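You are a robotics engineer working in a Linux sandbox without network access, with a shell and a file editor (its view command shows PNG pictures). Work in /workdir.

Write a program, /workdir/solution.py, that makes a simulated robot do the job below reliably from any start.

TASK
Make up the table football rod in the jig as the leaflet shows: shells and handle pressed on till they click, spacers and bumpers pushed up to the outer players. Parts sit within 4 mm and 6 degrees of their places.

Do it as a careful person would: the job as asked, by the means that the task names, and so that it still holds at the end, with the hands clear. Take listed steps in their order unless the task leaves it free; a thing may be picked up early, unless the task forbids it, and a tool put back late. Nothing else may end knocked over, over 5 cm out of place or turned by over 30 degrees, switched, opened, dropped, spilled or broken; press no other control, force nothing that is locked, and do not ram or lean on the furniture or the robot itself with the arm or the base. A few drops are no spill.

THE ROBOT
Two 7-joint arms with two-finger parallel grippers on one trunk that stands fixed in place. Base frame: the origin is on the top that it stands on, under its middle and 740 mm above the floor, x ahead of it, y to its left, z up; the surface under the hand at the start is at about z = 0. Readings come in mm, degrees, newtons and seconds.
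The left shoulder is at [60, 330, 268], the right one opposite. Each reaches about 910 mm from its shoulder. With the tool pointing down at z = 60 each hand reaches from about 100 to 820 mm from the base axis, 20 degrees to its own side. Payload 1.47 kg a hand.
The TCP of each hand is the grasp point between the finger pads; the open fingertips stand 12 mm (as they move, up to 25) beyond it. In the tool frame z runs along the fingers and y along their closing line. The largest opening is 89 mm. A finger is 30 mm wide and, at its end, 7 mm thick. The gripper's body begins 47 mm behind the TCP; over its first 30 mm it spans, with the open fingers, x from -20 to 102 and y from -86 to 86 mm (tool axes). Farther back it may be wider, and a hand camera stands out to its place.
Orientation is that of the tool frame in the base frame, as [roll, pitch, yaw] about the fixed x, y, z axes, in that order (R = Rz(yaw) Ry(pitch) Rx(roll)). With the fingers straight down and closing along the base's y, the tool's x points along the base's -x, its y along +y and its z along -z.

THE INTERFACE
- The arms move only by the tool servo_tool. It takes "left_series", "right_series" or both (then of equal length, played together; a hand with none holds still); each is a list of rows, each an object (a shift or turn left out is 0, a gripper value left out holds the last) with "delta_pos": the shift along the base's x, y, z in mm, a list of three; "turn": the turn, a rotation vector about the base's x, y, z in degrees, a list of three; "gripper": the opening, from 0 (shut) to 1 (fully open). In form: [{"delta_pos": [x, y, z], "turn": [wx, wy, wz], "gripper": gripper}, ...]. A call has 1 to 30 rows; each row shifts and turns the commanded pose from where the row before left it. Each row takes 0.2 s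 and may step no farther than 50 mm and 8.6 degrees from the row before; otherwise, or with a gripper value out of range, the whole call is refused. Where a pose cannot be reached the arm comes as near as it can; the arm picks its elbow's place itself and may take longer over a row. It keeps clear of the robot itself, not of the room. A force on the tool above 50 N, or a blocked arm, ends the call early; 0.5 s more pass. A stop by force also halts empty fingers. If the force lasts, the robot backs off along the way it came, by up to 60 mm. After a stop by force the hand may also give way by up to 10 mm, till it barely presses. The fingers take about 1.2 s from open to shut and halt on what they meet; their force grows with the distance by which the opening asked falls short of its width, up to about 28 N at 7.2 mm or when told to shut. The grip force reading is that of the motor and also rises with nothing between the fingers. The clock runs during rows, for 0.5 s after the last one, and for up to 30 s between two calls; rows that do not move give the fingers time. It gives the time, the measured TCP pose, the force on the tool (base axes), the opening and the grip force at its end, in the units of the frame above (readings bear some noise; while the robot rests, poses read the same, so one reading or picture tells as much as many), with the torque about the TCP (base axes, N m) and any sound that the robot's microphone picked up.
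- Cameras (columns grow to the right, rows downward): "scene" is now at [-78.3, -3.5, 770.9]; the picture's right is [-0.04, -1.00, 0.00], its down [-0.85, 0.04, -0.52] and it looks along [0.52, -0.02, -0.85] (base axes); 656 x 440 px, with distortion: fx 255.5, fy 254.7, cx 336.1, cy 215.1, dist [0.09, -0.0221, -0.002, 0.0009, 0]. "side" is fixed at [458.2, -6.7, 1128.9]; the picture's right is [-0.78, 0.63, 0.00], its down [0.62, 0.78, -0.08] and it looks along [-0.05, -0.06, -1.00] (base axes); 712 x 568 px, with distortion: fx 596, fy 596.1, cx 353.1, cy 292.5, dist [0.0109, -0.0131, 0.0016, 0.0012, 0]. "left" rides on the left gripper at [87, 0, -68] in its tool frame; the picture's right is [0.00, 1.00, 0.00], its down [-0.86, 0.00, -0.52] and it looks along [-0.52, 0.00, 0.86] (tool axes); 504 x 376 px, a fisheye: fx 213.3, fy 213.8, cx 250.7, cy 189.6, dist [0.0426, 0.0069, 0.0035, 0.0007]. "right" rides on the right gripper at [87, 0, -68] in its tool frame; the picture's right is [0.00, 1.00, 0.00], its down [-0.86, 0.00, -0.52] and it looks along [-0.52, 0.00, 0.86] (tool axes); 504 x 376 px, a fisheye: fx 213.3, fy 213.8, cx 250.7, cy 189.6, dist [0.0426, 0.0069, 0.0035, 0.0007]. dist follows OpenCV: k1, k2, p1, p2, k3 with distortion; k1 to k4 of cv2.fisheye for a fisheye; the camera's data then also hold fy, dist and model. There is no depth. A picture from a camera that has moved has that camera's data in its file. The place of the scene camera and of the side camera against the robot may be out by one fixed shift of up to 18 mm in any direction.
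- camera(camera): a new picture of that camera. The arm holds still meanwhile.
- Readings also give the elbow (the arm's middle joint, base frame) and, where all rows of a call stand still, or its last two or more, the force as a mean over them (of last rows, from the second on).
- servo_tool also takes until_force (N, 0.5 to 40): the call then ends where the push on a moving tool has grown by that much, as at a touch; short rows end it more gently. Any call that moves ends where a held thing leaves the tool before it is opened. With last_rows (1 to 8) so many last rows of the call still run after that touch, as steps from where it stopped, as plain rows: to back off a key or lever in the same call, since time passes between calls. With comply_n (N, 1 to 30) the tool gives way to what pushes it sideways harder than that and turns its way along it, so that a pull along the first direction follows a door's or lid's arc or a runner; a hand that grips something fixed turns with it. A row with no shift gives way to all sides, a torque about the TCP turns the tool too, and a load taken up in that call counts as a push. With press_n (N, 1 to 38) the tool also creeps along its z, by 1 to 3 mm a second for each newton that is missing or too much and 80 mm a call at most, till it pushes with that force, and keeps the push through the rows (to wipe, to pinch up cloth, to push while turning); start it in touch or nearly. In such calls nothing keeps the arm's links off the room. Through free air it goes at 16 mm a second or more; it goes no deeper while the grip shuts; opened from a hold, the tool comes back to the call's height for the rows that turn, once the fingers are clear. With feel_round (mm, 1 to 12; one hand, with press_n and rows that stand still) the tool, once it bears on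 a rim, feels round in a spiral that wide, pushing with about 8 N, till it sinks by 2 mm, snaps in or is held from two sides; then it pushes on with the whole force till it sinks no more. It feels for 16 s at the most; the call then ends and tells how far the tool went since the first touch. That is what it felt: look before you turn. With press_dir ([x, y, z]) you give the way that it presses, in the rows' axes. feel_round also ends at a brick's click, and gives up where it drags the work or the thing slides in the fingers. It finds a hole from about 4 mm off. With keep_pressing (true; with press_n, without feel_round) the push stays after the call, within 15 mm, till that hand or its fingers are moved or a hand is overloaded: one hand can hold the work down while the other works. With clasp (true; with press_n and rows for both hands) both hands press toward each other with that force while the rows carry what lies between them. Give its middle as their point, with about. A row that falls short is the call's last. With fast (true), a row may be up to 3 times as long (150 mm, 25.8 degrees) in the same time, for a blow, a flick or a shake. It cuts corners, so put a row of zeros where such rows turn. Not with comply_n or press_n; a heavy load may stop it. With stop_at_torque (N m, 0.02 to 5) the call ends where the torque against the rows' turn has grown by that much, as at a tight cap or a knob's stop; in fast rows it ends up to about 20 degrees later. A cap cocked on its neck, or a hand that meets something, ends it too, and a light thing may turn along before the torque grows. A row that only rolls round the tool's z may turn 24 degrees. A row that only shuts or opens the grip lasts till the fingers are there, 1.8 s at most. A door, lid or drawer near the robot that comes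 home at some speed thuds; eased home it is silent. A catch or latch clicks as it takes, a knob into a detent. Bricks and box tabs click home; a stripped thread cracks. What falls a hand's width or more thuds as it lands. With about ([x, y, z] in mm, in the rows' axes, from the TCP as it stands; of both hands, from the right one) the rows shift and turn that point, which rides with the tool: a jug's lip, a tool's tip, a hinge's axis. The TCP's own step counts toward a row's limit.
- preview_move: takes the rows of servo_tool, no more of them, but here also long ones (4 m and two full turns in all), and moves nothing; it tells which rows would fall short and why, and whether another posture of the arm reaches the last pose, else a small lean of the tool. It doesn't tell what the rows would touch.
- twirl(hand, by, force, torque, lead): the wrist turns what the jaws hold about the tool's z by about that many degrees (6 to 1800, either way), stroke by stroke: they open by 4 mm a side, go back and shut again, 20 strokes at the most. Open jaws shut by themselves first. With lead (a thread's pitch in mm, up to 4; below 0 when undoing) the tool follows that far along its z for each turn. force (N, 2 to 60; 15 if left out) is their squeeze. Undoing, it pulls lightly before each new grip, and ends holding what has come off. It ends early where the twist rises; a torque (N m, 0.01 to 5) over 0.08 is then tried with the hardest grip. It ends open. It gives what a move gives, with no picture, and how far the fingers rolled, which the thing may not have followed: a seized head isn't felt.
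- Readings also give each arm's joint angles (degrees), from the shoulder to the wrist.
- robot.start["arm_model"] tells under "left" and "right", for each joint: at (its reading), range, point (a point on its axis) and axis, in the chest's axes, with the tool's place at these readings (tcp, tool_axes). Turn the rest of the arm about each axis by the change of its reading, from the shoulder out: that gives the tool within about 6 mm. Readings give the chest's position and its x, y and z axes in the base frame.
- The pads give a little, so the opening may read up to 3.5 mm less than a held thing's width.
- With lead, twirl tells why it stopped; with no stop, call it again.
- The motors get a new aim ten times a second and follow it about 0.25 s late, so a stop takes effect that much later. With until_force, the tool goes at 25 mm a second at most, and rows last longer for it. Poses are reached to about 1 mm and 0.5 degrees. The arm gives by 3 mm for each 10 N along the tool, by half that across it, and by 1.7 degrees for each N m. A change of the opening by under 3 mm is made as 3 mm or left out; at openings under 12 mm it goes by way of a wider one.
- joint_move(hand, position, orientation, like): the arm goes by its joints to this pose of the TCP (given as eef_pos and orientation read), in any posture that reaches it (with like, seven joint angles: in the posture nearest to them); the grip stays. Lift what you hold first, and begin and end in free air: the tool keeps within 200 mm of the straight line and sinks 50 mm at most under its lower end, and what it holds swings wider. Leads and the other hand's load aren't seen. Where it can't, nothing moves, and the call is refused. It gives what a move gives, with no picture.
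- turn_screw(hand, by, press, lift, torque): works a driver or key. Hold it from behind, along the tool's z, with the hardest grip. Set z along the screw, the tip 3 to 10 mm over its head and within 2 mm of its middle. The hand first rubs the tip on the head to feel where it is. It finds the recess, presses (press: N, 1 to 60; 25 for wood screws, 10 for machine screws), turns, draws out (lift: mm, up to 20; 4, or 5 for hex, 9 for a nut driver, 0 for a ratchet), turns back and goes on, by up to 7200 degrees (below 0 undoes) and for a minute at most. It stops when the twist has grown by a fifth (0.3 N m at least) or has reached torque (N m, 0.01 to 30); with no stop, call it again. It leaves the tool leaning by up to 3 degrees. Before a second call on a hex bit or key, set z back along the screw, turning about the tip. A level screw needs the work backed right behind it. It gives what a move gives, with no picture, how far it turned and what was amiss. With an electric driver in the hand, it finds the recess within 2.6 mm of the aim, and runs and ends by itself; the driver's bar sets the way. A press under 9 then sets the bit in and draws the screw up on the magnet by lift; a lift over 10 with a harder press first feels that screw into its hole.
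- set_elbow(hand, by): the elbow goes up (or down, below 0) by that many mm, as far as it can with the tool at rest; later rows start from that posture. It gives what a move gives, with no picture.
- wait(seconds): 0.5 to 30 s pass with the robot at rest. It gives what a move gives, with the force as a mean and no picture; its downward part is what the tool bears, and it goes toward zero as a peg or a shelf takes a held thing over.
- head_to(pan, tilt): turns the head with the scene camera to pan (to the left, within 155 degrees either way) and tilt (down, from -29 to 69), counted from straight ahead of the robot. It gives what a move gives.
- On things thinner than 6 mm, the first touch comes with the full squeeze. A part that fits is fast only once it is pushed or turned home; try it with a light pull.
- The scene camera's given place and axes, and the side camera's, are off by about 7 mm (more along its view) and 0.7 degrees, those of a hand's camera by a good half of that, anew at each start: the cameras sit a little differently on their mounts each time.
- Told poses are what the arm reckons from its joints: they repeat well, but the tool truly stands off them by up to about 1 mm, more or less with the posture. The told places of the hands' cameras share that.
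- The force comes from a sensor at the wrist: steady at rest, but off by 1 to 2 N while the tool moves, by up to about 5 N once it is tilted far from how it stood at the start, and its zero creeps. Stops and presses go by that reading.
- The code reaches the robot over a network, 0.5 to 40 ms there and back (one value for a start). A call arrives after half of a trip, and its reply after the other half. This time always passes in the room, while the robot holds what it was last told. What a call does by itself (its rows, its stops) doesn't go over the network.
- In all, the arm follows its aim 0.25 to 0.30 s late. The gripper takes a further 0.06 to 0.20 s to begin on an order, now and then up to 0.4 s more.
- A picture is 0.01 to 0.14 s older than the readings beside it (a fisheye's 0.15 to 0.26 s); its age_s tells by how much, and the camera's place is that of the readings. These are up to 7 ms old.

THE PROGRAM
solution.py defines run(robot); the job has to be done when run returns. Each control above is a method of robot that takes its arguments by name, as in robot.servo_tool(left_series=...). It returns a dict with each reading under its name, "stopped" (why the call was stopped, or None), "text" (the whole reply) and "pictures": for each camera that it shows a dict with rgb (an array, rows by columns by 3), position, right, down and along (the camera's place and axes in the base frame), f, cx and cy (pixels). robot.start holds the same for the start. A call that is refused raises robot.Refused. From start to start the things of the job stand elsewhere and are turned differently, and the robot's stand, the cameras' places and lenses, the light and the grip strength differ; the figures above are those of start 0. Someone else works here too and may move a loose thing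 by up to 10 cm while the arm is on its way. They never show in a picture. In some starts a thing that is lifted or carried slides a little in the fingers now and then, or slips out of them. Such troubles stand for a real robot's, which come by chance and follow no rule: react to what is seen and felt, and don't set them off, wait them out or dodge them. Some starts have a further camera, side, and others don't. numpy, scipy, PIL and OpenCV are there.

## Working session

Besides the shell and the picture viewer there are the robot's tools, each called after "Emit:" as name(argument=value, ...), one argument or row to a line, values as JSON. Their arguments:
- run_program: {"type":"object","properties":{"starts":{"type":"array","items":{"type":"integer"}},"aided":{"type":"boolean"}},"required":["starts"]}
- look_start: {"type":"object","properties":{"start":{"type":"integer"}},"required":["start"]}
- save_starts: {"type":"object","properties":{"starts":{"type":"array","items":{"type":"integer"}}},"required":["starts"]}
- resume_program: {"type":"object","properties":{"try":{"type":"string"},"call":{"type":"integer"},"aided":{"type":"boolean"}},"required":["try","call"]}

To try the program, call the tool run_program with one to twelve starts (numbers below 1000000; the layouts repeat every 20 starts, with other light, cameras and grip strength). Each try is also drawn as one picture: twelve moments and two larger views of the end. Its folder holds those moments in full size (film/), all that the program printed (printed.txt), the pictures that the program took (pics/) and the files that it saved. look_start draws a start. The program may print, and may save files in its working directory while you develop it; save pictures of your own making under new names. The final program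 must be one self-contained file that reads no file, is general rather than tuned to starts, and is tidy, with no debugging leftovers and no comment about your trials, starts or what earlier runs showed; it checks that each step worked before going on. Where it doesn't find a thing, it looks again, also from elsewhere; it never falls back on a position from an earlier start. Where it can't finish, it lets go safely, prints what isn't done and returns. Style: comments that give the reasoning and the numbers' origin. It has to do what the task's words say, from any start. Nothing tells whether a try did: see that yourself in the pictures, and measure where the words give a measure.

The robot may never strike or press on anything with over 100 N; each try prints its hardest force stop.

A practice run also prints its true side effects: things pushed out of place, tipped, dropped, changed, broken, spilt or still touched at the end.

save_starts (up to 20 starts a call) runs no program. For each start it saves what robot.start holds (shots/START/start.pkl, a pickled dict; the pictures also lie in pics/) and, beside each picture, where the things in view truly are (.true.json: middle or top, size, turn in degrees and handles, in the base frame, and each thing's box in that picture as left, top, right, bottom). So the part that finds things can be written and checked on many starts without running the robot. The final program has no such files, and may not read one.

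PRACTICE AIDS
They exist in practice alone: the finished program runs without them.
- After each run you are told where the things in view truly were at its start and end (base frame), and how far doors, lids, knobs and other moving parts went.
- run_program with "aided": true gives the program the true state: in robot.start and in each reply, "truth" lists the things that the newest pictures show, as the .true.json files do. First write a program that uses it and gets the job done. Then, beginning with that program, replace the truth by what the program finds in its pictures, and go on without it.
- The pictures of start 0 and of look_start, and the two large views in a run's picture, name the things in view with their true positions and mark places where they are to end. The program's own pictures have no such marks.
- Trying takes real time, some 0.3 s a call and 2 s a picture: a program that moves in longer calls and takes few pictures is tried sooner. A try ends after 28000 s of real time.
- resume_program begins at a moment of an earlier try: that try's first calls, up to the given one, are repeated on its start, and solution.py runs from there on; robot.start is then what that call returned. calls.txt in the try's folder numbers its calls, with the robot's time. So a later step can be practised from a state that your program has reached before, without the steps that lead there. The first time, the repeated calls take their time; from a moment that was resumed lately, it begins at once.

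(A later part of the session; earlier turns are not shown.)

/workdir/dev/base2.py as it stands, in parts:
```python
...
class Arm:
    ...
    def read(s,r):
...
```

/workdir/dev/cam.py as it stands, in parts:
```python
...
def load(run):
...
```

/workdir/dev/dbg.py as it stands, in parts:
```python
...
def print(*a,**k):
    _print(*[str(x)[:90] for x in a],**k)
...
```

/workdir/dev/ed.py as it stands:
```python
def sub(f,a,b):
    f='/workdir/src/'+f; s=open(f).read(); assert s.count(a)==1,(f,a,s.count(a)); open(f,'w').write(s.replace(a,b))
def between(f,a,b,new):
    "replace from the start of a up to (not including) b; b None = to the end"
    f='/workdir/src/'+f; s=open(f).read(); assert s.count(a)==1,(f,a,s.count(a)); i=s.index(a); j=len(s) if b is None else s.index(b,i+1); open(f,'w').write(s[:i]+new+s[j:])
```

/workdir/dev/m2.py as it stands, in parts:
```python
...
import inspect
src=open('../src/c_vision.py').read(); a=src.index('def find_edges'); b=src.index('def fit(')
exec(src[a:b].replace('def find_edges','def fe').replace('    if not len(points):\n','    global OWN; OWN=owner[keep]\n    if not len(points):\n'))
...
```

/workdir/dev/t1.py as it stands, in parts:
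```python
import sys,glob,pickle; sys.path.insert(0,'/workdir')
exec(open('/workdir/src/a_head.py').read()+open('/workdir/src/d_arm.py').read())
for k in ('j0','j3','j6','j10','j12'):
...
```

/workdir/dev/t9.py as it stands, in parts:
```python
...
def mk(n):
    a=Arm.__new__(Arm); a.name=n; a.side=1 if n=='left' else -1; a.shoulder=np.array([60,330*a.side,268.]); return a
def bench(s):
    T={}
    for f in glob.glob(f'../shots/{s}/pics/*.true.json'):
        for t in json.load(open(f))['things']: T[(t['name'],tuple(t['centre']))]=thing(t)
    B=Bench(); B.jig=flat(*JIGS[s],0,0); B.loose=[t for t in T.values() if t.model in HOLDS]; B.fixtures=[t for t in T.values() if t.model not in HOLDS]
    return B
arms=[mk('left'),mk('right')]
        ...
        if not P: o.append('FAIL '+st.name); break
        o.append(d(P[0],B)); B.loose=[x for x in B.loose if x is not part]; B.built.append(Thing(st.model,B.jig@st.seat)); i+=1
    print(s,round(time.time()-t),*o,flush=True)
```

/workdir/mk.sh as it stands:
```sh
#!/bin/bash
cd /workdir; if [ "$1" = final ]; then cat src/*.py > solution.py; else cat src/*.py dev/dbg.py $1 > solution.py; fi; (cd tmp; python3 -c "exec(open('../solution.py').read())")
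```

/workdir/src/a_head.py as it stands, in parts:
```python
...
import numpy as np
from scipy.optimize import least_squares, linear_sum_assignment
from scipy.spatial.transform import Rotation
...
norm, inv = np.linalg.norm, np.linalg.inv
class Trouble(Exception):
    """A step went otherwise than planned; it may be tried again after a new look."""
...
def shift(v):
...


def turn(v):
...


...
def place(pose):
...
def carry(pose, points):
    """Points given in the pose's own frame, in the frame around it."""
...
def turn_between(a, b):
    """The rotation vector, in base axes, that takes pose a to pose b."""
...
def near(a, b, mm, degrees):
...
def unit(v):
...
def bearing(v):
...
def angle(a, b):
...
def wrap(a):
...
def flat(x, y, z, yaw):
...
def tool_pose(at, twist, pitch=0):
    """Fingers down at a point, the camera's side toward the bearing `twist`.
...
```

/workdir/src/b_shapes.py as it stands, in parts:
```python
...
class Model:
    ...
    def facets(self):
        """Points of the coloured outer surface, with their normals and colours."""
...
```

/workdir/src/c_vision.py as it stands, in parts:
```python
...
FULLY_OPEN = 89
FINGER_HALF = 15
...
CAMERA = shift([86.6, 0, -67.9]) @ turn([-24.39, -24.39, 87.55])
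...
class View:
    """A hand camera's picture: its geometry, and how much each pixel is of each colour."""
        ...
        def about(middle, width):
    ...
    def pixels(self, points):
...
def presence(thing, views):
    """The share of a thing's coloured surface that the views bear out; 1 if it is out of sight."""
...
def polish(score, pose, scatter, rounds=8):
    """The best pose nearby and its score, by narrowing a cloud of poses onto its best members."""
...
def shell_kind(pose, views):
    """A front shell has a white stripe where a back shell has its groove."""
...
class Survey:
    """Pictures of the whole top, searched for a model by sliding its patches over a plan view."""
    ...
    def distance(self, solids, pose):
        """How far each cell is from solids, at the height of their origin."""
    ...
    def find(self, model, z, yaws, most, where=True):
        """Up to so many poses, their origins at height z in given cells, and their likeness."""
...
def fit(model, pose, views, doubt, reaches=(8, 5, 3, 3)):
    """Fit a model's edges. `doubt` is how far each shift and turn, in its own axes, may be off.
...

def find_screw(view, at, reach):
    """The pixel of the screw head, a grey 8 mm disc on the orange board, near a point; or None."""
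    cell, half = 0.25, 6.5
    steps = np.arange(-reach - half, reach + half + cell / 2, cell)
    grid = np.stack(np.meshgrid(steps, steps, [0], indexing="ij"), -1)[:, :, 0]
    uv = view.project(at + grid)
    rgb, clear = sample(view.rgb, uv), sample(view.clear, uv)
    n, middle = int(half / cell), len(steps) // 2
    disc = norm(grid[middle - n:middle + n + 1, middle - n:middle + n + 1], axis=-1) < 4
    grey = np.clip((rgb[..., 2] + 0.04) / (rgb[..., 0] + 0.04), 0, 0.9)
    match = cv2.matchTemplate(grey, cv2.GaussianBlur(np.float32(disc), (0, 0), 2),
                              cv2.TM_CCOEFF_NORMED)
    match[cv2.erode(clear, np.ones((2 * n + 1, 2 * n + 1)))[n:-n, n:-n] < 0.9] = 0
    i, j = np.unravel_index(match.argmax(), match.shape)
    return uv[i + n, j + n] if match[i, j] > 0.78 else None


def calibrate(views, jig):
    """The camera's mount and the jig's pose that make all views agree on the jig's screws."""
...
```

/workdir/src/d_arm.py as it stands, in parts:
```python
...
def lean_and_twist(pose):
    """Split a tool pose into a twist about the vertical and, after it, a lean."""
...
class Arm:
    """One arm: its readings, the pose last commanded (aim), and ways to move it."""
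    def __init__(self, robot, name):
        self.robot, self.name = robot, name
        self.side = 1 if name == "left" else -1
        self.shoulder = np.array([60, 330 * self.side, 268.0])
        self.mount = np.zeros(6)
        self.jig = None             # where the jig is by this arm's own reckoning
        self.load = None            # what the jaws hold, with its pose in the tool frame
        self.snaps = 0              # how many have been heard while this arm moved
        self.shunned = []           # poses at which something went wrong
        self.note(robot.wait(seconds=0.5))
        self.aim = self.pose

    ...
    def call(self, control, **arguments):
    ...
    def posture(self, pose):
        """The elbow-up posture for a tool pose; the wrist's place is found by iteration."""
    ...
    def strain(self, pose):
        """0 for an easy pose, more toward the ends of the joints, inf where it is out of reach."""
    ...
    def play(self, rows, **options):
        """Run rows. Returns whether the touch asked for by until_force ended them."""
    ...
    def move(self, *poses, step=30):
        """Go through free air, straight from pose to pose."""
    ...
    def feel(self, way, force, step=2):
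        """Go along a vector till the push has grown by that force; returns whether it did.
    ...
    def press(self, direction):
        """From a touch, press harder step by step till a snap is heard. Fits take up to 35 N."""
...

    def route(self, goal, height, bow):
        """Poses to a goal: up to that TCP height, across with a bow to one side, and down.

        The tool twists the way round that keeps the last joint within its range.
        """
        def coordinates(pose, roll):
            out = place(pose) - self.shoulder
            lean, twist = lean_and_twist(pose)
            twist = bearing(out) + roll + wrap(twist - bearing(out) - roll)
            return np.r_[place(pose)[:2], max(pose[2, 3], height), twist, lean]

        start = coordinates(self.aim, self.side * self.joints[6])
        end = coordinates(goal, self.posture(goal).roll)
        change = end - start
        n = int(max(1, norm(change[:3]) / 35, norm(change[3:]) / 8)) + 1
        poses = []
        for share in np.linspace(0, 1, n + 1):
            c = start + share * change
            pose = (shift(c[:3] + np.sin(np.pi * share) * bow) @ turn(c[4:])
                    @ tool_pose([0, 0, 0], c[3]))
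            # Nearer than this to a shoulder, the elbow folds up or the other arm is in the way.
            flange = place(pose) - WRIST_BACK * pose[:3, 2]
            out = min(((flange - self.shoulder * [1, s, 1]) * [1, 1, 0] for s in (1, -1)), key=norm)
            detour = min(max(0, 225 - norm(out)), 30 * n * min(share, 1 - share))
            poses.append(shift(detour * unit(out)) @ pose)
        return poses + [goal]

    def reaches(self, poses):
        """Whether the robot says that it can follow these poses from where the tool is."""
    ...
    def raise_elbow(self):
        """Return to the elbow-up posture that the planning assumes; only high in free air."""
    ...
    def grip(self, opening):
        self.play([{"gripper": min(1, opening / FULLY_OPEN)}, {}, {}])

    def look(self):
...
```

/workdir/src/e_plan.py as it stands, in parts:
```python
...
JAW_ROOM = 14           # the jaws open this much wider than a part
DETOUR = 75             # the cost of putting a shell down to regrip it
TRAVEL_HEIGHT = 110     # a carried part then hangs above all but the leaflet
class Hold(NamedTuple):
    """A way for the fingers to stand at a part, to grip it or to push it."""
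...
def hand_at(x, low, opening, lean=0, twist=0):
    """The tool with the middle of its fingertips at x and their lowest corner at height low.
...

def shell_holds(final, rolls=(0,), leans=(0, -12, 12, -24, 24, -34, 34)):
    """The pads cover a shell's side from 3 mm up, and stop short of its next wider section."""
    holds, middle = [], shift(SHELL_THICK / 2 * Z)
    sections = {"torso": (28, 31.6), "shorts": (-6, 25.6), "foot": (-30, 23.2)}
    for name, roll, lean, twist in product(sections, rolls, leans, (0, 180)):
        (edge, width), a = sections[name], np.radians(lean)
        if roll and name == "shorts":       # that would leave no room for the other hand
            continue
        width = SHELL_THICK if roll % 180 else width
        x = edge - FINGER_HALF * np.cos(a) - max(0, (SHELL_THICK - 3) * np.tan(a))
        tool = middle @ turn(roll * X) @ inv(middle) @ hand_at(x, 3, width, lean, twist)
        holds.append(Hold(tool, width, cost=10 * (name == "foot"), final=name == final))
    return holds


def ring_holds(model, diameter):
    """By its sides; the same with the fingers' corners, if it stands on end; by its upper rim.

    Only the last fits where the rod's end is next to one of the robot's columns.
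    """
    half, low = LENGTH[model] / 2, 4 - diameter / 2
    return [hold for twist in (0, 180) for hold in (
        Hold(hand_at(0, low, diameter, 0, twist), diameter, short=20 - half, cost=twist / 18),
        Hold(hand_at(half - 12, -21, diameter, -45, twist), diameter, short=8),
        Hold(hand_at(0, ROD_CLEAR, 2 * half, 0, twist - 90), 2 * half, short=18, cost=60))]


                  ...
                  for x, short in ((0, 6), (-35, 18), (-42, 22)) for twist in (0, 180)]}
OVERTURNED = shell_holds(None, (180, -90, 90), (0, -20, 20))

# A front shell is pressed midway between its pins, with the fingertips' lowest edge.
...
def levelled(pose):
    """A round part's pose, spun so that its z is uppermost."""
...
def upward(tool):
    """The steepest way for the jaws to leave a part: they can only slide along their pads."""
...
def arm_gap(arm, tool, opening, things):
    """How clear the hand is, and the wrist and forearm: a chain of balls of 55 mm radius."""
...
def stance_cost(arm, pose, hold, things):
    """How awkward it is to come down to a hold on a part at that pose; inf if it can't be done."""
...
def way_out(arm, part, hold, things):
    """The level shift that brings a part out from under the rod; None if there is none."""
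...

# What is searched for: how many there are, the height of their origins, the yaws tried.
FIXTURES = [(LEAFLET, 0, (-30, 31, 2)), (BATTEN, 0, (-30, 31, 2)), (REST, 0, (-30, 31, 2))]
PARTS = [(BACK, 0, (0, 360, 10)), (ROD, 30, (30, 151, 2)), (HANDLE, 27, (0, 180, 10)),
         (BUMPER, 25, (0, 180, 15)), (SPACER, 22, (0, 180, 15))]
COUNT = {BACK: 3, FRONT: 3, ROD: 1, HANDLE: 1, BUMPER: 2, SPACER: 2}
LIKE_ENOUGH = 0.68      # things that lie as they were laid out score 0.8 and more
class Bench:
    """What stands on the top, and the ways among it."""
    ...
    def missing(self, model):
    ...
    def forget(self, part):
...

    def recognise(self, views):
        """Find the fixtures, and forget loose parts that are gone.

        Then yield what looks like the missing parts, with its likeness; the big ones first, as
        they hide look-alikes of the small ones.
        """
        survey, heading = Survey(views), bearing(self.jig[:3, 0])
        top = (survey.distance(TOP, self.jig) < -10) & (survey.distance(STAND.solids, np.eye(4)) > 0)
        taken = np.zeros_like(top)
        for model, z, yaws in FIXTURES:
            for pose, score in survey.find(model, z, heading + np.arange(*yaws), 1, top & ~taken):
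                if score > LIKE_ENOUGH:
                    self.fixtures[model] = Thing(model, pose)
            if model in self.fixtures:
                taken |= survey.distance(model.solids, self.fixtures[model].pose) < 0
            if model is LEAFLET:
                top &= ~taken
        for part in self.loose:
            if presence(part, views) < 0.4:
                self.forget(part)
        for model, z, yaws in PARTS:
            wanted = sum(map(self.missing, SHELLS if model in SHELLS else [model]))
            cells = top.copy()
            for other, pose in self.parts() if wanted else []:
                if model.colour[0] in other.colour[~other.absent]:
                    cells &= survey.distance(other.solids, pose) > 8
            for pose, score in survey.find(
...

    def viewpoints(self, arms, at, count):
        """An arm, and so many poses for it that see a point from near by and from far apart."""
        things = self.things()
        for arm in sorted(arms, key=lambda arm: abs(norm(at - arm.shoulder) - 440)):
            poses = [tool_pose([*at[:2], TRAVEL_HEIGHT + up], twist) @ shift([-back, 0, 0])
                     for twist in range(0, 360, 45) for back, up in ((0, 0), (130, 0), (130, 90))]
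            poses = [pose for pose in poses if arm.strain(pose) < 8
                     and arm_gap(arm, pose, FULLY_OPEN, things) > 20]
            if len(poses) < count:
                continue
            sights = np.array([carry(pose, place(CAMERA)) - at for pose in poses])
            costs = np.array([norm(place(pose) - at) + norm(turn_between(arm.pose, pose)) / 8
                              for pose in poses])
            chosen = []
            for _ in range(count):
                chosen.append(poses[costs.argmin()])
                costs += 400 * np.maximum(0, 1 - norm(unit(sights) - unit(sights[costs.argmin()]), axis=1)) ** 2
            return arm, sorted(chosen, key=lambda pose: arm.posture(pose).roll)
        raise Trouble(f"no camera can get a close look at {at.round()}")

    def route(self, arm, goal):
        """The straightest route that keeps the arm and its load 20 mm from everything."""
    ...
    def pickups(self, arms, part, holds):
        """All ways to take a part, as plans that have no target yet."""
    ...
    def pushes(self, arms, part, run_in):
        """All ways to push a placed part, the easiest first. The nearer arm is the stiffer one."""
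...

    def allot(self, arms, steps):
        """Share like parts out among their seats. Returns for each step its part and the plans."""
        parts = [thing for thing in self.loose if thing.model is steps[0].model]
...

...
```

```bash
cd /workdir/dev && python3 - <<'E'
from ed import *
f='e_plan.py'
between(f,'''    def viewpoints(''','''    def route(self''','''    def viewpoints(self, arms, at, count):
        """The first arm that gets well round a point, and poses that see it from several sides."""
        things = self.things()
        around = [tool_pose([*at[:2], TRAVEL_HEIGHT + up], twist) @ shift(-back * X)
                  for twist in range(0, 360, 45) for back, up in ((0, 0), (130, 0), (130, 90))]
        arm, poses = max(((arm, [pose for pose in around if arm.strain(pose) < 8
                                 and not any(near(pose, bad, 20, 10) for bad in arm.shunned)
                                 and arm_gap(arm, pose, FULLY_OPEN, things) > 20]) for arm in arms),
                         key=lambda choice: min(10, len(choice[1])))
        if len(poses) < count:
            return arm, []
        sights = unit(np.array([carry(pose, place(CAMERA)) - at for pose in poses]))
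        costs = np.array([norm(place(p) - at) + norm(turn_between(arm.pose, p)) / 8 for p in poses])
        chosen = []
        for _ in range(count):
            chosen.append(poses[costs.argmin()])
            costs += 400 * np.maximum(0, 1 - norm(sights - sights[costs.argmin()], axis=1)) ** 2
        first = np.sign(arm.posture(arm.pose).roll)
        return arm, sorted(chosen, key=lambda pose: -first * arm.posture(pose).roll)

''')
sub(f,'''    def allot(self''','''    def meeting(self, plan, taker):
        """A pose in the air at which the other hand can take a shell over, and its hold."""
        ways = []
        for x, yaw, roll, hold in product((300, 340, 380), (0, 180), range(0, 360, 45), UPRIGHT):
            pose = flat(x, 0, 310, yaw) @ turn(roll * X)
            hands = [(plan.arm, pose @ plan.hold.tool), (taker, pose @ hold.tool)]
            if abs(hold.tool[0, 3] - plan.hold.tool[0, 3]) > 30 and all(
                    arm.side * tool[1, 2] < -0.6 and tool[2, 2] < 0.1
                    and arm_gap(arm, tool, 50, self.things()) > 25 for arm, tool in hands):
                ways.append((sum(arm.strain(tool) + abs(arm.posture(tool).roll) / 40
                                 for arm, tool in hands) - x / 40, pose, hold))
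        if not ways:
            raise Trouble("there is no room to pass a shell from hand to hand")
        return min(ways, key=lambda way: way[0])[1:]

    def allot(self''')
between(f,'def shell_holds(','def ring_holds','''SECTIONS = {"torso": (28, 31.6), "shorts": (-6, 25.6), "foot": (-30, 23.2)}    # pads' edge, width


def shell_holds(final, names=SECTIONS, rolls=(0,), leans=(0, -12, 12, -24, 24, -34, 34)):
    """The pads cover a shell's side from 3 mm up, and stop short of its next wider section."""
    holds, middle = [], shift(SHELL_THICK / 2 * Z)
    for name, roll, lean, twist in product(names, rolls, leans, (0, 180)):
        (edge, width), a = SECTIONS[name], np.radians(lean)
        width = SHELL_THICK if roll % 180 else width
        x = edge - FINGER_HALF * np.cos(a) - max(0, (SHELL_THICK - 3) * np.tan(a))
        tool = middle @ turn(roll * X) @ inv(middle) @ hand_at(x, 3, width, lean, twist)
        holds.append(Hold(tool, width, cost=10 * (name == "foot"), final=name == final))
    return holds


''')
sub(f,'''OVERTURNED = shell_holds(None, (180, -90, 90), (0, -20, 20))
''','''# A shell that lies on its face or edge is passed from one of these holds to one of those.
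OVERTURNED = shell_holds(None, ("torso", "foot"), (180, -90, 90), (0, -20, 20))
UPRIGHT = shell_holds(None, ("torso", "foot"), leans=(0,))
''')
sub('d_arm.py','''        self.shunned = []           # poses at which something went wrong
''','''        self.source = None          # where the load can be put back
        self.asked = FULLY_OPEN     # the opening last asked for
        self.stance = None          # the pose that the hand is making for or working at
        self.shunned = []           # stances at which something went wrong
''')
sub('d_arm.py','''        self.play([{"gripper": min(1, opening / FULLY_OPEN)}, {}, {}])''','''        self.asked = min(opening, FULLY_OPEN)
        if abs(self.asked - self.opening) > 1:
            self.play([{"gripper": self.asked / FULLY_OPEN}, {}, {}])

    def grips_something(self):
        return self.opening > self.asked + 5''')
sub('c_vision.py','''def find_screw(''','''def heart(model, about, views, known):
    """The point near `about`, outside the known things, where all views show the model's colour."""
    steps = np.arange(-84, 85, 3)
    grid = np.stack(np.meshgrid(about[0] + steps, about[1] + steps, np.arange(2, 70, 3.0)), -1)
    points, shares = grid.reshape(-1, 3), []
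    for view in views:
        u, v = view.pixels(points)
        shares.append(np.where(view.well_clear[v, u], view.colours[v, u, model.colour[0]], 0.6))
    share = np.prod(shares, 0) * (np.max(shares, 0) > 0.6)
    for other, pose in known:
        live = np.flatnonzero(share)
        share[live] *= distance(other.solids, carry(inv(pose), points[live])) > 4
    return points[gaussian_filter(share.reshape(grid.shape[:3]), 2.5, mode="constant").argmax()]


def make_out(model, guess, views, known):
    """The pose, any way up, of a part near a guess and among known things; None if none fits."""
    starts, score = [guess], partial(gain, model, views)
    if model is not ROD:
        ways_up = [turn(roll * X) @ shift([-15, 0, -7]) for roll in range(0, 360, 90)]
        ways_up = ways_up if model in SHELLS else [np.eye(4), turn(90 * Y)]
        at = heart(model, place(guess), views, known)
        for way_up in ways_up:
            poses = [flat(*at, yaw) @ way_up for yaw in range(0, 360, 10)]
            starts.append(poses[score(poses).argmax()])
    scatter = np.array([1, 1, 1, 3 * (model in SHELLS), *[15 / model.half[0] ** 0.5] * 2])
    found = []
    for pose in starts:
        for size in (6, 2.5):
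            pose, _ = polish(score, pose, size * scatter)
        pose, share = fit(model, pose, views, 2 * scatter)
        body = carry(pose, model.facets[0])
        sunk = np.mean(np.min([distance(m.solids, carry(inv(p), body)) for m, p in known]
                              + [body[:, 2]], 0) < -1.5)
        if share > 0.45 and presence(Thing(model, pose), views) > 0.5 and sunk < 0.1:
            found.append((share * score([pose])[0], pose))
    return max(found, key=lambda hit: hit[0])[1] if found else None


def find_screw(''')
sub('a_head.py','from scipy.optimize import least_squares, linear_sum_assignment','from scipy.ndimage import gaussian_filter\nfrom scipy.optimize import linear_sum_assignment')
E
cat > ../src/f_job.py <<'E'

# -------------------------------------------------------------------------------------- job

class Step:
    """A part and its seat in the jig's frame; run_in is its straight way there."""

    def __init__(self, model, side, seat, run_in=-12 * Z):
        where = {1: "left ", 0: "middle ", -1: "right "}[side] if COUNT[model] > 1 else ""
        self.name = f"the {where}{model.name}"
        self.model, self.side, self.seat, self.run_in = model, side, seat, run_in


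def threaded(model, side, y):
    """A sleeve's step: from 10 mm before one end of the rod till its leading face is at y."""
    run = (ROD_SHORT if side > 0 else ROD_LONG) + 10 - y
    seat = ROD_SEAT @ flat(side * (y + LENGTH[model] / 2), 0, 0, 90 + 90 * side)
    return Step(model, side, seat, -side * run * Y)


HANDLE_BORE = 45
# The middle player is closed first, as it then holds the rod by its collars.
STEPS = (
    [Step(BACK, side, shift([0, 150 * side, NEST_FLOOR])) for side in (-1, 0, 1)]
    + [Step(ROD, 0, ROD_SEAT, -20 * Z)]
    + [Step(FRONT, side, shift([0, 150 * side, NEST_FLOOR + SHELL_THICK])) for side in (0, 1, -1)]
    + [threaded(SPACER, side, PLAYER_SIDE) for side in (1, -1)]
    + [threaded(BUMPER, side, PLAYER_SIDE + LENGTH[SPACER]) for side in (1, -1)]
    + [threaded(HANDLE, -1, ROD_LONG - HANDLE_BORE)])
COVERED_BY = {BACK: FRONT, SPACER: BUMPER}

# Where a part does not go in at once it is tried this far aside; the fits have about 1 mm play.
# The jaws centre a part, so it is tried farther in the first direction, which is along the pads.
SEARCH = sorted((p for p in product(range(-5, 6), range(-2, 3)) if sum(p) % 2 == 0),
                key=lambda p: np.hypot(p[0], 1.4 * p[1]))[:21]

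# How far a part's pose may be off (see fit): as it lies, in the jaws, where it can only slide
# toward the fingertips and tip, and in its seat.
LYING = np.array([5, 5, 0.3, 0.3, 0.3, 4])
HELD = {BACK: [2, 0.3, 3, 0.3, 4, 0.5], FRONT: [2, 0.3, 3, 0.3, 4, 0.5],
        SPACER: [0.15, 0.3, 3, 0, 0.5, 0.5], BUMPER: [0.15, 0.3, 3, 0, 0.5, 0.5],
        HANDLE: [0.15, 0.3, 3, 0, 4, 0.5]}
SEATED = np.array([3, 3, 3, 3, 3, 2])
SETBACKS = 20           # the robot gives up after so many


class Job:
    def __init__(self, robot):
        self.arms = [Arm(robot, "left"), Arm(robot, "right")]
        self.bench = Bench()
        self.hints = []         # parts that are unaccounted for, where they were last known to be
        self.short = {}         # by step: how far a sleeve on the rod may still be from its seat
        self.snapped = set()
        self.checked = set()

    # Getting about

    def travel(self, arm, goal):
        if not near(arm.pose, goal, 20, 10):
            arm.move(*self.bench.route(arm, goal)[:-1], step=35 if arm.load else 45)
            arm.raise_elbow()
        if not near(arm.pose, goal, 1.5, 1):
            arm.move(goal)

    def other(self, arm):
        return self.arms[arm.side > 0]

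    def lower_first(self):
        return sorted(self.arms, key=lambda arm: arm.pose[2, 3])

    def park(self, arm):
        """High up and off to the arm's own side, as far as the top reaches."""
        x, y = 400, arm.shoulder[1]
        if self.bench.jig is not None:
            x, y, _ = carry(self.bench.jig, [250, 510 * arm.side, 0])
        self.travel(arm, tool_pose([x, arm.side * np.clip(arm.side * y, 330, 620), 330], 0))

    def use(self, arm):
        self.park(self.other(arm))
        return arm

    def hover(self, arm, tool, height=28):
        arm.stance = tool
        self.travel(arm, shift(height * upward(tool)) @ tool)

    def descend(self, arm, tool):
        """From hovering, come down by feel."""
        up = upward(tool)
        if not near(arm.aim, shift(28 * up) @ tool, 0.3, 0.3):
            arm.move(shift(28 * up) @ tool)
        if arm.feel(place(tool) - place(arm.aim), 8, 4) and not near(arm.pose, tool, 2.5, 2):
            raise Trouble(f"the {arm.name} hand met something on its way down")

    def withdraw(self, arm):
        arm.load = None
        if arm.grips_something():
            arm.grip(arm.opening + JAW_ROOM)
        arm.move(shift(35 * upward(arm.aim)) @ arm.aim, step=12)
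        arm.stance = None

    def feasible(self, plans, run_in=0 * X):
        """The first of the plans whose poses the robot itself says it can reach, or None.

        How near it lets a hand come to a column depends on how wide the jaws then stand.
        """
        verdicts = {}

        def reachable(arm, hold, pose, way):
            key, tool = (arm, id(hold), id(pose)), pose @ hold.tool
            if key not in verdicts:
                self.use(arm).grip(hold.width + hold.room)
                poses = arm.route(shift(-way) @ tool, TRAVEL_HEIGHT, 0)[-2::-3][::-1]
                verdicts[key] = arm.reaches(poses + [
                    shift(-share * way - 1.5 * X) @ tool for share in (1, 0.75, 0.5, 0.25)] + [
                    shift(-hold.short * unit(way) - 1.5 * X) @ tool])
            return verdicts[key]

        for plan in plans:
            stages = [(plan.source, 0 * X), (plan.target, run_in)]
            if len(verdicts) < 60 and all(reachable(plan.arm, plan.hold, pose, way)
                                          for pose, way in stages if pose is not None):
                self.use(plan.arm).grip(plan.hold.width + plan.hold.room)
                return plan
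        return None

    # Looking

    def look_from(self, arm, poses):
        self.use(arm)
        views = []
        for pose in poses:
            self.hover(arm, pose, 0)
            arm.grip(FULLY_OPEN)
            views.append(arm.look())
        arm.stance = None
        return views

    def sweep(self, x, asides):
        """For each arm, views from above the leaflet's height, so far to its side of the middle."""
        middle = 0 if self.bench.jig is None else carry(self.bench.jig, TOP[0].middle)[1]
        return {arm: self.look_from(arm, [
            tool_pose([x, middle + arm.side * y, 280], -90 * arm.side, 15 if y < 400 else 5)
            for y in asides]) for arm in self.lower_first()}

    def close_views(self, pose, count):
        return self.look_from(*self.bench.viewpoints(self.lower_first(), place(pose), count))

    def find_jig(self, x):
        """Draw the hands in and find the jig from above.

        Nearer to the robot than x = 380, an elbow would swing out sideways.
        """
        self.bench.jig = None
        for arm in sorted(self.arms, key=lambda arm: -arm.side * arm.pose[1, 3]):
            arm.move(shift([400, 280 * arm.side, 300] - place(arm.aim)) @ arm.aim)
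            arm.raise_elbow()
        first = self.sweep(x, (250, 30))
        found = Survey(sum(first.values(), [])).find(JIG, 0, range(-24, 25, 3), 1)
        if not found or found[0][1] < LIKE_ENOUGH:
            raise Trouble("the jig is not to be seen")
        self.bench.jig = found[0][0]
        return first

    def set_up(self, x):
        """Find the jig, calibrate each camera on its screws, and find what is laid out."""
        first = self.find_jig(x)
        wide = self.sweep(x, (0, 250, 500))
        self.bench.find_fixtures(sum(wide.values(), []))
        for arm in self.lower_first():
            middle = bearing(place(self.bench.jig) - arm.shoulder) / 2
            # Twists tell the camera's offset from the jig's, heights tell its tilt from both.
            close = self.look_from(arm, [
                tool_pose(carry(self.bench.jig, [x - 380, y, z]), middle + twist, pitch)
                for twist, y, z, pitch in ((-75, 0, 150, 0), (-75, -40, 80, 0), (0, 0, 190, -15),
                                           (0, 0, 100, 0), (75, 40, 80, 0), (75, 0, 150, 0))])
            arm.mount, arm.jig = calibrate(first[arm] + wide[arm] + close, self.bench.jig)
            self.bench.jig = arm.jig
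        for part, score in self.bench.sightings(sum(wide.values(), [])):
            # From afar it can't be told which way round the handle lies.
            if score > LIKE_ENOUGH and self.bench.missing(part.model):
                (self.hints if part.model is HANDLE else self.bench.loose).append(part)

    def study(self, hint):
        """Look closely at where a missing part may be."""
        kinds = [hint.model] + [m for m in SHELLS if hint.model in SHELLS and m is not hint.model]
        kinds = [model for model in kinds if self.bench.missing(model)]
        views = self.close_views(hint.pose, 3) if kinds else []
        for model in kinds if views else []:
            pose = make_out(model, hint.pose, views, self.bench.things())
            if pose is not None:
                self.bench.loose.append(Thing(model, pose if model in SHELLS else levelled(pose)))
                return

    def find_missing(self):
        """Look where missing parts last were, then all over, then all over from elsewhere."""
        while self.hints:
            self.study(self.hints.pop())
        for x, asides in ((400, (0, 250, 500)), (330, (0, 130)), (520, (120, 380))):
            if any(map(self.bench.missing, COUNT)):
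                for hint, score in self.bench.sightings(sum(self.sweep(x, asides).values(), [])):
                    if score > 0.52:
                        self.study(hint)
        for model in filter(self.bench.missing, COUNT):
            raise Trouble(f"a {model.name} is not to be found")

    def locate(self, part, view):
        """Where exactly a part lies, if it still is about where it was seen."""
        model, pose = part
        yaw = 0.1 if model in RINGS or model is ROD else 1
        doubt = (np.reshape(LYING * [1, 1, 1, 1, 1, yaw], (2, 3)) @ pose[:3, :3] ** 2).ravel()
        plausible = True
        if pose[2, 2] > 0.95:
            pose, score = polish(partial(likeness, model, [view]), pose, doubt * [0.8, 0.8, 0, 0, 0, 0.7])
            plausible = score > 0.6 and (model not in SHELLS or shell_kind(pose, [view]) is model)
        pose, share = fit(model, pose, [view], doubt)
        if not plausible or share < 0.3:
            self.lose(part)
            raise Trouble(f"a {model.name} does not lie where it did")
        return pose

    def lose(self, part):
        self.bench.forget(part)
        self.hints.append(part)

    def see_load(self, arm):
        """Allow for a slide in the jaws, where it is more than the camera's own error."""
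        model, held = arm.load
        if model in HELD:
            pose, share = fit(model, arm.pose @ held, [arm.look()], HELD[model], (12, 8, 5, 3, 3))
            seen = inv(arm.pose) @ pose
            if share > 0.55 and not near(seen, held, 1.2 if model in SHELLS else 2.5, 2):
                arm.load = Thing(model, seen)
            if model in SHELLS and (share < 0.4 or not near(seen, held, 12, 15)):
                raise Trouble(f"the {model.name} has slid too far in the jaws")

    def inspect(self, step):
        """A placed part's pose in the frame of its seat, seen from two sides; None if it is gone."""
        views = self.close_views(self.bench.placed[step].pose, 2)
        if not views:
            raise Trouble(f"no camera can get near {step.name}")
        seat = self.lower_first()[0].jig @ step.seat
        doubt = SEATED * (1 if step.model in SHELLS else [1, 1, 1, 0, 0.1, 0.1])
        pose, share = fit(step.model, seat, views, doubt, (10, 6, 3, 3))
        return inv(seat) @ pose if share > 0.4 else None

    # Taking and putting down

    def seize(self, arm, part, hold):
        arm.grip(0)
        if not hold.width - 5.5 < arm.opening < hold.width + 2.5:       # the pads give by 3.5 mm
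            raise Trouble(f"the jaws shut to {arm.opening} mm, not on the {part.model.name}")
        # The jaws centre it.
        off = carry(inv(arm.pose), place(part.pose @ hold.tool))[1]
        arm.load = Thing(part.model, shift(-off * Y) @ inv(arm.pose) @ part.pose)

    def take(self, plan):
        arm, hold = plan.arm, plan.hold
        self.hover(arm, plan.source @ hold.tool, 40)
        pose = self.locate(plan.part, arm.look()) @ inv(plan.part.pose) @ plan.source
        part = Thing(plan.part.model, pose)
        self.lose(plan.part)            # from the first touch until it is safe in the jaws
        self.descend(arm, pose @ hold.tool)
        self.seize(arm, part, hold)
        self.hints.pop()
        arm.source = pose
        way = way_out(arm, part, hold, self.bench.things())
        if way is not None and way.any():
            arm.move(shift(1.5 * Z) @ arm.aim)
            if arm.feel(way, 6, 4):
                raise Trouble(f"the {part.model.name} is caught under the rod")
        arm.move(shift(35 * Z) @ arm.aim, step=9)

    def set_down(self, arm, spot):
        self.hover(arm, shift(25 * Z) @ spot @ inv(arm.load.pose), 0)
        arm.feel(-30 * Z, 6 if arm.load.model is ROD else 4)
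        model = arm.load.model
        self.bench.loose.append(Thing(model, spot if model in SHELLS else levelled(spot)))
        self.withdraw(arm)

    def move_aside(self, part, seat):
        """Put a shell where it can be taken by the hold that its seat needs."""
        spots = self.bench.spots(self.arms, part, seat)
        for _ in range(8):
            plans = self.bench.plans(self.arms, part, list(islice(spots, 8)), -20 * Z, False)
            plan = self.feasible(plans, -20 * Z)
            if plan:
                self.take(plan)
                self.set_down(plan.arm, plan.target)
                return True
        return False

    def turn_over(self, part, seat):
        """Pass an overturned shell from hand to hand, and put it down the right way up."""
        plan = self.feasible(sorted(self.bench.pickups(self.arms, part, OVERTURNED),
                                    key=lambda plan: plan.cost))
        if not plan:
            raise Trouble(f"no hand can get at an overturned {part.model.name}")
        giver, taker = plan.arm, self.other(plan.arm)
        meeting, hold = self.bench.meeting(plan, taker)
        spot = next((spot for spot in self.bench.spots(self.arms, part, seat)
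                     if stance_cost(taker, spot, hold, self.bench.things(but=part)) < 20), None)
        if spot is None:
            raise Trouble("there is no free place to put a shell down")
        self.take(plan)
        self.travel(giver, meeting @ plan.hold.tool)
        self.see_load(giver)
        part = Thing(part.model, giver.pose @ giver.load.pose)
        tool = part.pose @ hold.tool
        taker.grip(hold.width + JAW_ROOM)
        try:
            self.travel(taker, tool @ shift(-140 * Z))
            taker.move(tool @ shift(-25 * Z))
            taker.feel(25 * tool[:3, 2], 5, 3)
            self.seize(taker, part, hold)
            taker.source, giver.load = spot, None
        finally:
            for arm in self.arms:
                if not arm.load:
                    arm.grip(arm.opening + JAW_ROOM)
                    arm.move(arm.aim @ shift(-140 * Z))
                    self.park(arm)
        self.set_down(taker, spot)

    def let_go(self):
        """After a setback: put back what a hand still holds, and bring the hands up clear."""
        for arm in self.lower_first():
            arm.play([{}] * 4)
            if arm.load and not arm.grips_something():
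                fallen = arm.pose @ arm.load.pose
                fallen[2, 3] = min(fallen[2, 3], ROD_SEAT[2, 3])
                self.hints.append(Thing(arm.load.model, fallen))
                arm.load = None
            elif arm.stance is not None:
                arm.shunned.append(arm.stance)
            arm.stance = None
            if arm.load:
                self.set_down(arm, arm.source)
            elif arm.pose[2, 3] < TRAVEL_HEIGHT - 10:
                self.withdraw(arm)

    # Fitting the parts

    def lay(self, arm, step, target, run_in):
        """Lower a shell or the rod till it touches; on a wall or a pin it lands 5 mm too high."""
        for dx, dy in SEARCH[:13]:
            goal = target @ shift([dx, dy, 0]) @ inv(arm.load.pose)
            arm.move(shift((goal[2, 3] - run_in[2] - arm.aim[2, 3]) * Z) @ arm.aim, shift(-run_in) @ goal)
            arm.feel(run_in - 4 * Z, 6 if step.model is ROD else 3.5, 1.2)
            if arm.pose[2, 3] < goal[2, 3] + 3.3:
                return
        raise Trouble(f"{step.name} does not drop into its seat")

    def thread(self, arm, step, target, run_in):
        """Get a sleeve 12 mm over the rod's end."""
        start = shift(-run_in) @ target
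        self.descend(arm, start @ inv(arm.load.pose))
        for dz, dy in SEARCH:
            before = start @ shift([0, dy, -dz]) @ inv(arm.load.pose)
            arm.move(before)
            try:
                if not arm.feel(22 * unit(run_in), 5, 1.5):
                    return
            except Trouble:
                arm.move(before)
                raise
        arm.move(before)
        raise Trouble(f"{step.name} does not go over the rod's end")

    def unplaced(self, model):
        return [step for step in STEPS if step.model is model and step not in self.bench.placed]

    def prepare(self, step):
        """Make one move that a step needs beforehand, if there is any; returns whether it did."""
        model = FRONT if step.model is ROD else step.model
        for part in self.bench.loose:
            if part.model is model and model in SHELLS and part.pose[2, 2] < 0.7:
                self.turn_over(part, self.bench.jig @ self.unplaced(model)[0].seat)
                return True
        if step.model is not ROD:
            return False
        # Front shells that the seated rod would put out of reach are moved first.
        ahead = copy(self.bench)
        ahead.loose = [part for part in ahead.loose if part.model is not ROD]
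        ahead.loose.append(Thing(ROD, ahead.jig @ step.seat))
        return any((not plans or plans[0].cost > DETOUR) and self.move_aside(part, ahead.jig @ later.seat)
                   for later, part, plans in ahead.allot(self.arms, self.unplaced(FRONT)))

    def bring(self, step):
        """Fetch a part and lay it on its seat or slide it onto the rod, or prepare for that."""
        model, jig = step.model, self.bench.jig
        run_in = jig[:3, :3] @ step.run_in
        if self.prepare(step):
            return
        _, part, plans = self.bench.allot(self.arms, self.unplaced(model))[0]
        plan = self.feasible(plans, run_in)
        if model in SHELLS and (not plan or plan.cost > DETOUR):
            if self.move_aside(part, jig @ step.seat):
                return
            plan = self.feasible(plans, run_in)
        if not plan:
            self.lose(part)
            raise Trouble(f"no hand can bring {step.name} to its place")

        arm, target = plan.arm, plan.arm.jig @ inv(jig) @ plan.target
        self.take(plan)
        start = shift(-run_in) @ target @ inv(arm.load.pose)
        self.hover(arm, start, 28 if model in SLEEVES else 18)
        self.see_load(arm)
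        snaps = arm.snaps
        (self.thread if model in SLEEVES else self.lay)(arm, step, target, run_in)
        self.bench.placed[step] = Thing(model, jig @ step.seat)
        home, arm.load = target @ inv(arm.load.pose), None
        try:
            if model in SLEEVES:
                ahead = (place(home) - place(arm.aim)) @ unit(run_in) - plan.hold.short
                arm.feel(ahead * unit(run_in), 8, 3)
        finally:
            self.short[step] = (place(home) - place(arm.pose)) @ unit(run_in)
            if arm.snaps > snaps:
                self.snapped.add(step)
        self.withdraw(arm)

    def unplace(self, step, offset, why):
        """A part that is not in its place after all counts as missing again."""
        if step not in self.snapped:
            model, seat = self.bench.placed.pop(step)
            self.hints.append(Thing(model, seat if offset is None else seat @ offset))
        raise Trouble(f"{step.name} {why}")

    def stand_by(self, step, way):
        """Bring a hand to a placed part, less a way; returns the arm and its pose at the part."""
        plan = self.feasible(self.bench.pushes(self.arms, self.bench.placed[step], way), way)
        if not plan:
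            raise Trouble(f"no hand can get at {step.name}")
        tool = plan.arm.jig @ inv(self.bench.jig) @ plan.target @ plan.hold.tool
        self.hover(plan.arm, shift(-way) @ tool)
        self.descend(plan.arm, shift(-way) @ tool)
        return plan.arm, tool

    def push(self, step):
        """Push a placed part lightly, and hard only if it then stands just before its snap."""
        along = self.bench.jig[:3, :3] @ unit(step.run_in)
        back = max(0, self.short[step]) + 6
        arm, tool = self.stand_by(step, back * along)
        snaps = arm.snaps
        try:
            touched = arm.feel((back + 6) * along, 4 if step.model is FRONT else 6, 1.2)
            self.short[step] = short = (place(tool) - place(arm.pose)) @ along
            in_place = touched and short < (3 if step.model is FRONT else np.inf)
            if in_place and step.model not in RINGS and step not in self.snapped and arm.snaps == snaps:
                arm.press(along)
        finally:
            if arm.snaps > snaps:
                self.snapped.add(step)
            arm.move(shift(-4 * along) @ arm.aim)
        self.withdraw(arm)
        if not in_place:
            self.unplace(step, None, "is not felt where it belongs")
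        if short > 2.5 if step.model in RINGS else step not in self.snapped:
            arm.shunned.append(tool)
            raise Trouble(f"{step.name} has not gone home")

    def centre_rod(self, step):
        """Its collars leave it 2.5 mm of play each way, which pressing the handle on uses up."""
        for _ in range(3):
            offset = self.inspect(step)
            if offset is None or not near(offset, np.eye(4), 10, 6):
                self.unplace(step, offset, "does not lie in the grooves")
            if abs(offset[0, 3]) < 1.3 and near(offset, np.eye(4), 2.5, 6):
                return
            way = -self.bench.placed[step].pose[:3, :3] @ place(offset)
            arm, _ = self.stand_by(step, way)
            arm.grip(0)
            arm.feel(way * [0, 1, 0], 10, 1)
            self.withdraw(arm)
        raise Trouble("the rod does not stay centred")

    def finish(self, step):
        """Get a placed part home, or make sure that it still is."""
        if step.model is ROD:
            self.centre_rod(step)
        elif step.model in SHELLS:
            offset = self.inspect(step)
            seated = offset is not None and near(offset, shift(0.5 * Z), 2.5, 3.5)
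            if not seated and step not in self.snapped:
                self.unplace(step, offset, "does not lie in its seat")
            if step.model is FRONT and not (seated and step in self.snapped):
                self.push(step)
        elif step not in self.snapped:
            self.push(step)

    def assemble(self):
        """Go through the leaflet's steps, then once more to see that all has stayed in place."""
        self.checked.clear()
        for step in 2 * STEPS:
            for _ in range(8):
                if step not in self.bench.placed:
                    self.bring(step)
            if step not in self.bench.placed:
                raise Trouble(f"{step.name} can't be got into a hold that fits its seat")
            if not any((s.model, s.side) == (COVERED_BY.get(step.model), step.side)
                       for s in self.bench.placed):
                self.finish(step)
            self.checked.add(step)

    def work(self):
        ready = False
        for setback in range(SETBACKS):
            try:
                self.let_go()
                if not ready:
                    self.set_up(400 + 25 * (setback % 3))
                    ready = True
                self.find_missing()
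                return self.assemble()
            except Trouble as trouble:
                print(f"Setback: {trouble}.")

    def leave(self):
        for _ in range(3):
            try:
                self.let_go()
                for arm in self.lower_first():
                    self.park(arm)
                return
            except Trouble as trouble:
                print(f"Setback: {trouble}.")


def run(robot):
    job = Job(robot)
    job.work()
    job.leave()
    left = [step.name for step in STEPS if step not in job.checked]
    print("Not done, or not made sure of: " + ", ".join(left) + "." if left else "The rod is made up.")
E
python3 - <<'E'
from ed import *
between('e_plan.py','    def recognise(self','        for part in self.loose:\n            if presence','''    def find_fixtures(self, views):
        """Find what is only to be kept clear of. Returns the survey, and where parts may lie."""
        survey, heading = Survey(views), bearing(self.jig[:3, 0])
        top = (survey.distance(TOP, self.jig) < -10) & (survey.distance(STAND.solids, np.eye(4)) > 0)
        taken = np.zeros_like(top)
        for model in (LEAFLET, BATTEN, REST):
            for pose, score in survey.find(model, 0, heading + np.arange(-30, 31, 2), 1, top & ~taken):
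                if score > LIKE_ENOUGH:
                    self.fixtures[model] = Thing(model, pose)
            if model in self.fixtures:
                taken |= survey.distance(model.solids, self.fixtures[model].pose) < 0
            if model is LEAFLET:
                top &= ~taken
        return survey, top

    def sightings(self, views):
        """Forget loose parts that are gone, and yield what looks like those that are missing.

        Each comes with its likeness; the big ones first, as they hide look-alikes of the small.
        """
        (survey, top), heading = self.find_fixtures(views), bearing(self.jig[:3, 0])
''')
between('e_plan.py','# What is searched for','PARTS = [','''# What is searched for: the height of its origin as it is laid out, and the yaws tried.
''')
E
sed -n 150,156p ../runs/014_start1/calls.txt | cut -c1-300
```

```text
150 255.6 s camera
151 257.1 s servo_tool
152 257.8 s servo_tool
153 259.4 s servo_tool
154 260.9 s servo_tool
155 261.6 s servo_tool
156 264.0 s servo_tool
```

```bash
cd /workdir/dev && cat > dbg.py <<'E'

# ---- practice only: logging
import pickle as _pk, time as _t, sys as _sys
np.set_printoptions(precision=1,suppress=True,linewidth=200)
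_n=[0]; _log=open('log.txt','w'); _calls=[0]; _clock=[0]; _truth=[[]]
def _p(*a): _print('c%d %.0fs'%(_calls[0],_clock[0]),*a,file=_log,flush=True)
def _d(a,b):
    r=inv(a)@b; return np.r_[place(r),Rotation.from_matrix(r[:3,:3]).as_rotvec(degrees=True)]
_KEY={BACK:'back',FRONT:'front',ROD:'steel',BATTEN:'batten',REST:'rest',LEAFLET:'leaf',SPACER:'spacer',BUMPER:'bumper',HANDLE:'handle'}
def _e(m,p):
    c=carry(p,{ROD:[-32.5,0,0],LEAFLET:[96.5,0,133],BACK:[0,0,9.5],FRONT:[0,0,7.2],BATTEN:[0,0,6],REST:[0,0,16]}.get(m,[0,0,0]))
    T=[x for x in _truth[0] if _KEY.get(m,'shell') in x['name']]
    if not T: return ''
    x=min(T,key=lambda x:norm(x['centre']-c)); a=wrap(2*(bearing(p[:3,0])-x['yaw']-(0 if m in SLEEVES else 90)))/2
    return 'err %s %.1f tilt %s'%(c-x['centre'],a,x['tilt'])
def _l(self):
    r=self.call('camera',camera=self.name)
    d=dict(pic=r['pictures'][self.name],pose=self.pose,opening=self.opening,mount=self.mount.copy(),truth=r.get('truth'),hand=self.name,joints=self.joints,clock=self.reply['clock'],jig=self.jig,load=self.load and (self.load.model.name,self.load.pose.copy()),call=_calls[0])
    _pk.dump(d,open('v_%03d.pkl'%_n[0],'wb')); _n[0]+=1
    v=View(d['pic'],self.pose,self.opening,self.mount); v.n=_n[0]-1
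    return v
Arm.look=_l
_fit=fit; _fits=[]
def fit(model,pose,views,doubt,*a,**k):
    r=_fit(model,pose,views,doubt,*a,**k); who=_sys._getframe(1).f_code.co_name
    if who=='make_out': return r
    _p('   fit',who,model.name,[v.n for v in views],_d(pose,r[0]),'share %.2f pres %.2f'%(r[1],presence(Thing(model,r[0]),views)),_e(model,r[0]))
    _fits.append((who,model.name,pose,[v.n for v in views],r[0],r[1])); _pk.dump(_fits,open('fits.pkl','wb'))
    return r
_mo=make_out; _mos=[]
def make_out(model,guess,views,known):
    _mos.append((model.name,guess,[v.n for v in views],[(m.name,p) for m,p in known])); _pk.dump(_mos,open('studies.pkl','wb'))
    r=_mo(model,guess,views,known)
    _p('  STUDY',model.name,[v.n for v in views],place(guess),'->',*(['None',_e(model,guess)] if r is None else [place(r),'up',r[2,:3].round(2),_e(model,r)]))
    return r
_feel=Arm.feel
def _f(self,way,force,*a,**k):
    p=place(self.aim).copy(); r=_feel(self,way,force,*a,**k); who=_sys._getframe(1).f_code.co_name
    if r or who!='descend': _p('   feel',who,self.name[0],np.array(way),'->',r,'went',place(self.pose)-p,'at',place(self.pose),'F',self.force,'g',self.opening)
    return r
Arm.feel=_f
_sg=Bench.sightings
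def _s(self,views):
    o=[]
    for t,s in _sg(self,views):
        o.append('%s%s/%.0f:%.2f'%(t.model.name[:2],place(t.pose)[:2].round(),bearing(t.pose[:3,0]),s)); yield t,s
    _p('  seen',*[m.name[:3] for m in self.fixtures],*o)
Bench.sightings=_s
_take=Job.take
def _tw(A): return 'tw %.0f/%.0f'%(lean_and_twist(A)[1],angle(A[:3,2],-Z))
def _tk(self,p,*a,**k):
    _p(' TAKE',p.arm.name,p.part.model.name,'cost %.0f'%p.cost,'w',p.hold.width,place(p.source),_tw(p.source@p.hold.tool),*([] if p.target is None else ['->',place(p.target),_tw(p.target@p.hold.tool)]))
    return _take(self,p,*a,**k)
Job.take=_tk
_push=Job.push
def _pu(self,step):
    try: _push(self,step)
    finally: _p(' PUSH',step.name,'short %.1f'%self.short[step],'snapped',step in self.snapped,_tw(self.lower_first()[0].pose),'seat-truth',_e(step.model,self.bench.jig@step.seat))
Job.push=_pu
class _R:
    def __init__(s,r): s._r=r
    def __getattr__(s,n):
        f=getattr(s._r,n)
        if n in('start','Refused'): return f
        def g(**k):
            r=f(**k); _calls[0]+=1; _clock[0]=r.get('clock',_clock[0]); _truth[0]=r.get('truth') or _truth[0]
            x=[l[:230] for l in r['text'].split('\n') if not l.startswith(('clock','left_','right_','chest','head ','left joints','right joints','every row','stops so far')) and 'as was asked' not in l]
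            if x and n!='camera': _p('      !',n,*x,*([k['press_n']] if 'press_n' in k else []))
            if r.get('stopped') and 'left the tool' in r['stopped']: _p('      openings',r['left_opening'],r['right_opening'])
            return r
        return g
_run=run; _print=print
def print(*a,**k):
    _print(*[str(x)[:70] for x in a],**k); _p('PRINT',*a)
def run(robot):
    t=_t.time()
    try: _run(_R(robot))
    except Exception as e:
        import traceback; _p(traceback.format_exc()); print('CRASH',e)
    _p('END real %.0f cpu %.0f'%(_t.time()-t,_t.process_time()))
E
python3 - <<'E'
s=open('t9.py').read()
s=s.replace("a.shoulder=np.array([60,330*a.side,268.]); return a","a.shoulder=np.array([60,330*a.side,268.]); a.shunned=[]; a.pose=tool_pose([400,300*a.side,300],0); return a")
s=s.replace("B.fixtures=[t for t in T.values() if t.model not in HOLDS]","B.fixtures={t.model:t for t in T.values() if t.model not in HOLDS}")
s=s.replace("B.built.append(Thing(st.model,B.jig@st.seat)); i+=1","""B.placed[st]=Thing(st.model,B.jig@st.seat); i+=1
        if st.model in PUSHES:
            Q=B.pushes(arms,B.placed[st],unit(st.run_in)*(P[0].hold.short+6)*(st.model is not ROD))
            if Q: b=Q[0].target@Q[0].hold.tool; o[-1]+='p%s%.0f/%.0f/%.0f'%(Q[0].arm.name[0].upper(),Q[0].cost,lean_and_twist(b)[1],angle(b[:3,2],-Z))
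            else: o[-1]+='NOPUSH'
        if st.model not in SLEEVES and not B.viewpoints(arms,place(B.placed[st].pose),2)[1]: o[-1]+='NOVIEW'""")
open('t9.py','w').write(s)
E
cd .. && ./mk.sh && cd dev && (python3 t9.py 0 15 > ../tmp/a.txt 2>&1 & python3 t9.py 17 1 > ../tmp/b.txt 2>&1; wait; cat ../tmp/a.txt ../tmp/b.txt)
```

```text
0 46 Lba:34(-98/0>0/0) Rba:27(106/0>0/0) Lba:19(-54/0>0/0) Rro:16(87/0>90/0)pR78/90/0 Rfr:25(107/0>0/0)S20pR76/45/0 Rfr:30(-12/0>0/0)pL80/-45/0 Rfr:47(-90/12>0/12)pR66/45/0 Rsp:142(180/0>180/0)pL79/-90/0 Rsp:160(0/0>0/15)pR79/90/15 Lbu:22(-90/0>-90/0)pL77/-90/0 Rbu:33(90/0>90/15)pR78/90/15 Rha:37(90/0>90/15)pR64/-90/0
15 33 Lba:53(105/12>0/12) Lba:24(-35/0>180/0) Lba:23(132/0>0/0) Rro:13(90/0>90/0)pR77/90/0 Rfr:32(118/0>0/0)pR76/90/0 Rfr:52(-55/12>180/12)pL66/-45/0 STAGE[Rfr:102(59/24>45/24)[ 224. -344.]] Rfr:64(45/24>0/24)pR72/45/12 Lsp:162(-0/0>-0/15)pL82/-90/15 FAIL the right spacer
17 55 Lba:30(174/0>0/0) Lba:27(-158/0>0/0) Lba:38(-74/12>0/12) STAGE[Rfr:33(-25/0>-90/0)[ 358. -344.]] Lro:15(-92/0>-90/0)pL66/-90/0 Rfr:26(102/0>0/0)pL63/-45/0 Lfr:60(-50/12>0/12)pL71/0/12 Rfr:25(90/0>0/0)pL80/-45/0 Lsp:149(-0/0>-0/0)pL76/-90/0 Lsp:140(0/0>0/0)pL88/90/0 Lbu:31(-90/0>-90/0)pL71/-90/0 Rbu:20(90/0>90/0)pL91/90/0 Rha:27(90/0>90/0)pR79/90/0
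1 62 Lba:50(-14/0>0/0) Rba:34(32/0>0/0) Lba:25(142/0>0/0) STAGE[Rfr:13(-86/0>-90/0)[ 257. -620.]] STAGE[Rfr:17(-164/0>-45/0)[ 493. -448.]] Rro:14(88/0>90/0)pR73/90/0 Rfr:28(90/0>0/0)pR72/45/0 Rfr:26(7/0>180/0)pL76/-45/0 Rfr:72(-45/24>0/24)pR71/45/12 Lsp:142(-4/0>-0/0)pL74/-90/0 Rsp:160(-4/0>0/15)pR79/90/15 Lbu:27(-94/0>-90/0)pL72/-90/0 Rbu:40(86/0>90/15)pR79/90/15 Rha:42(86/0>90/15)pR72/-90/15
```

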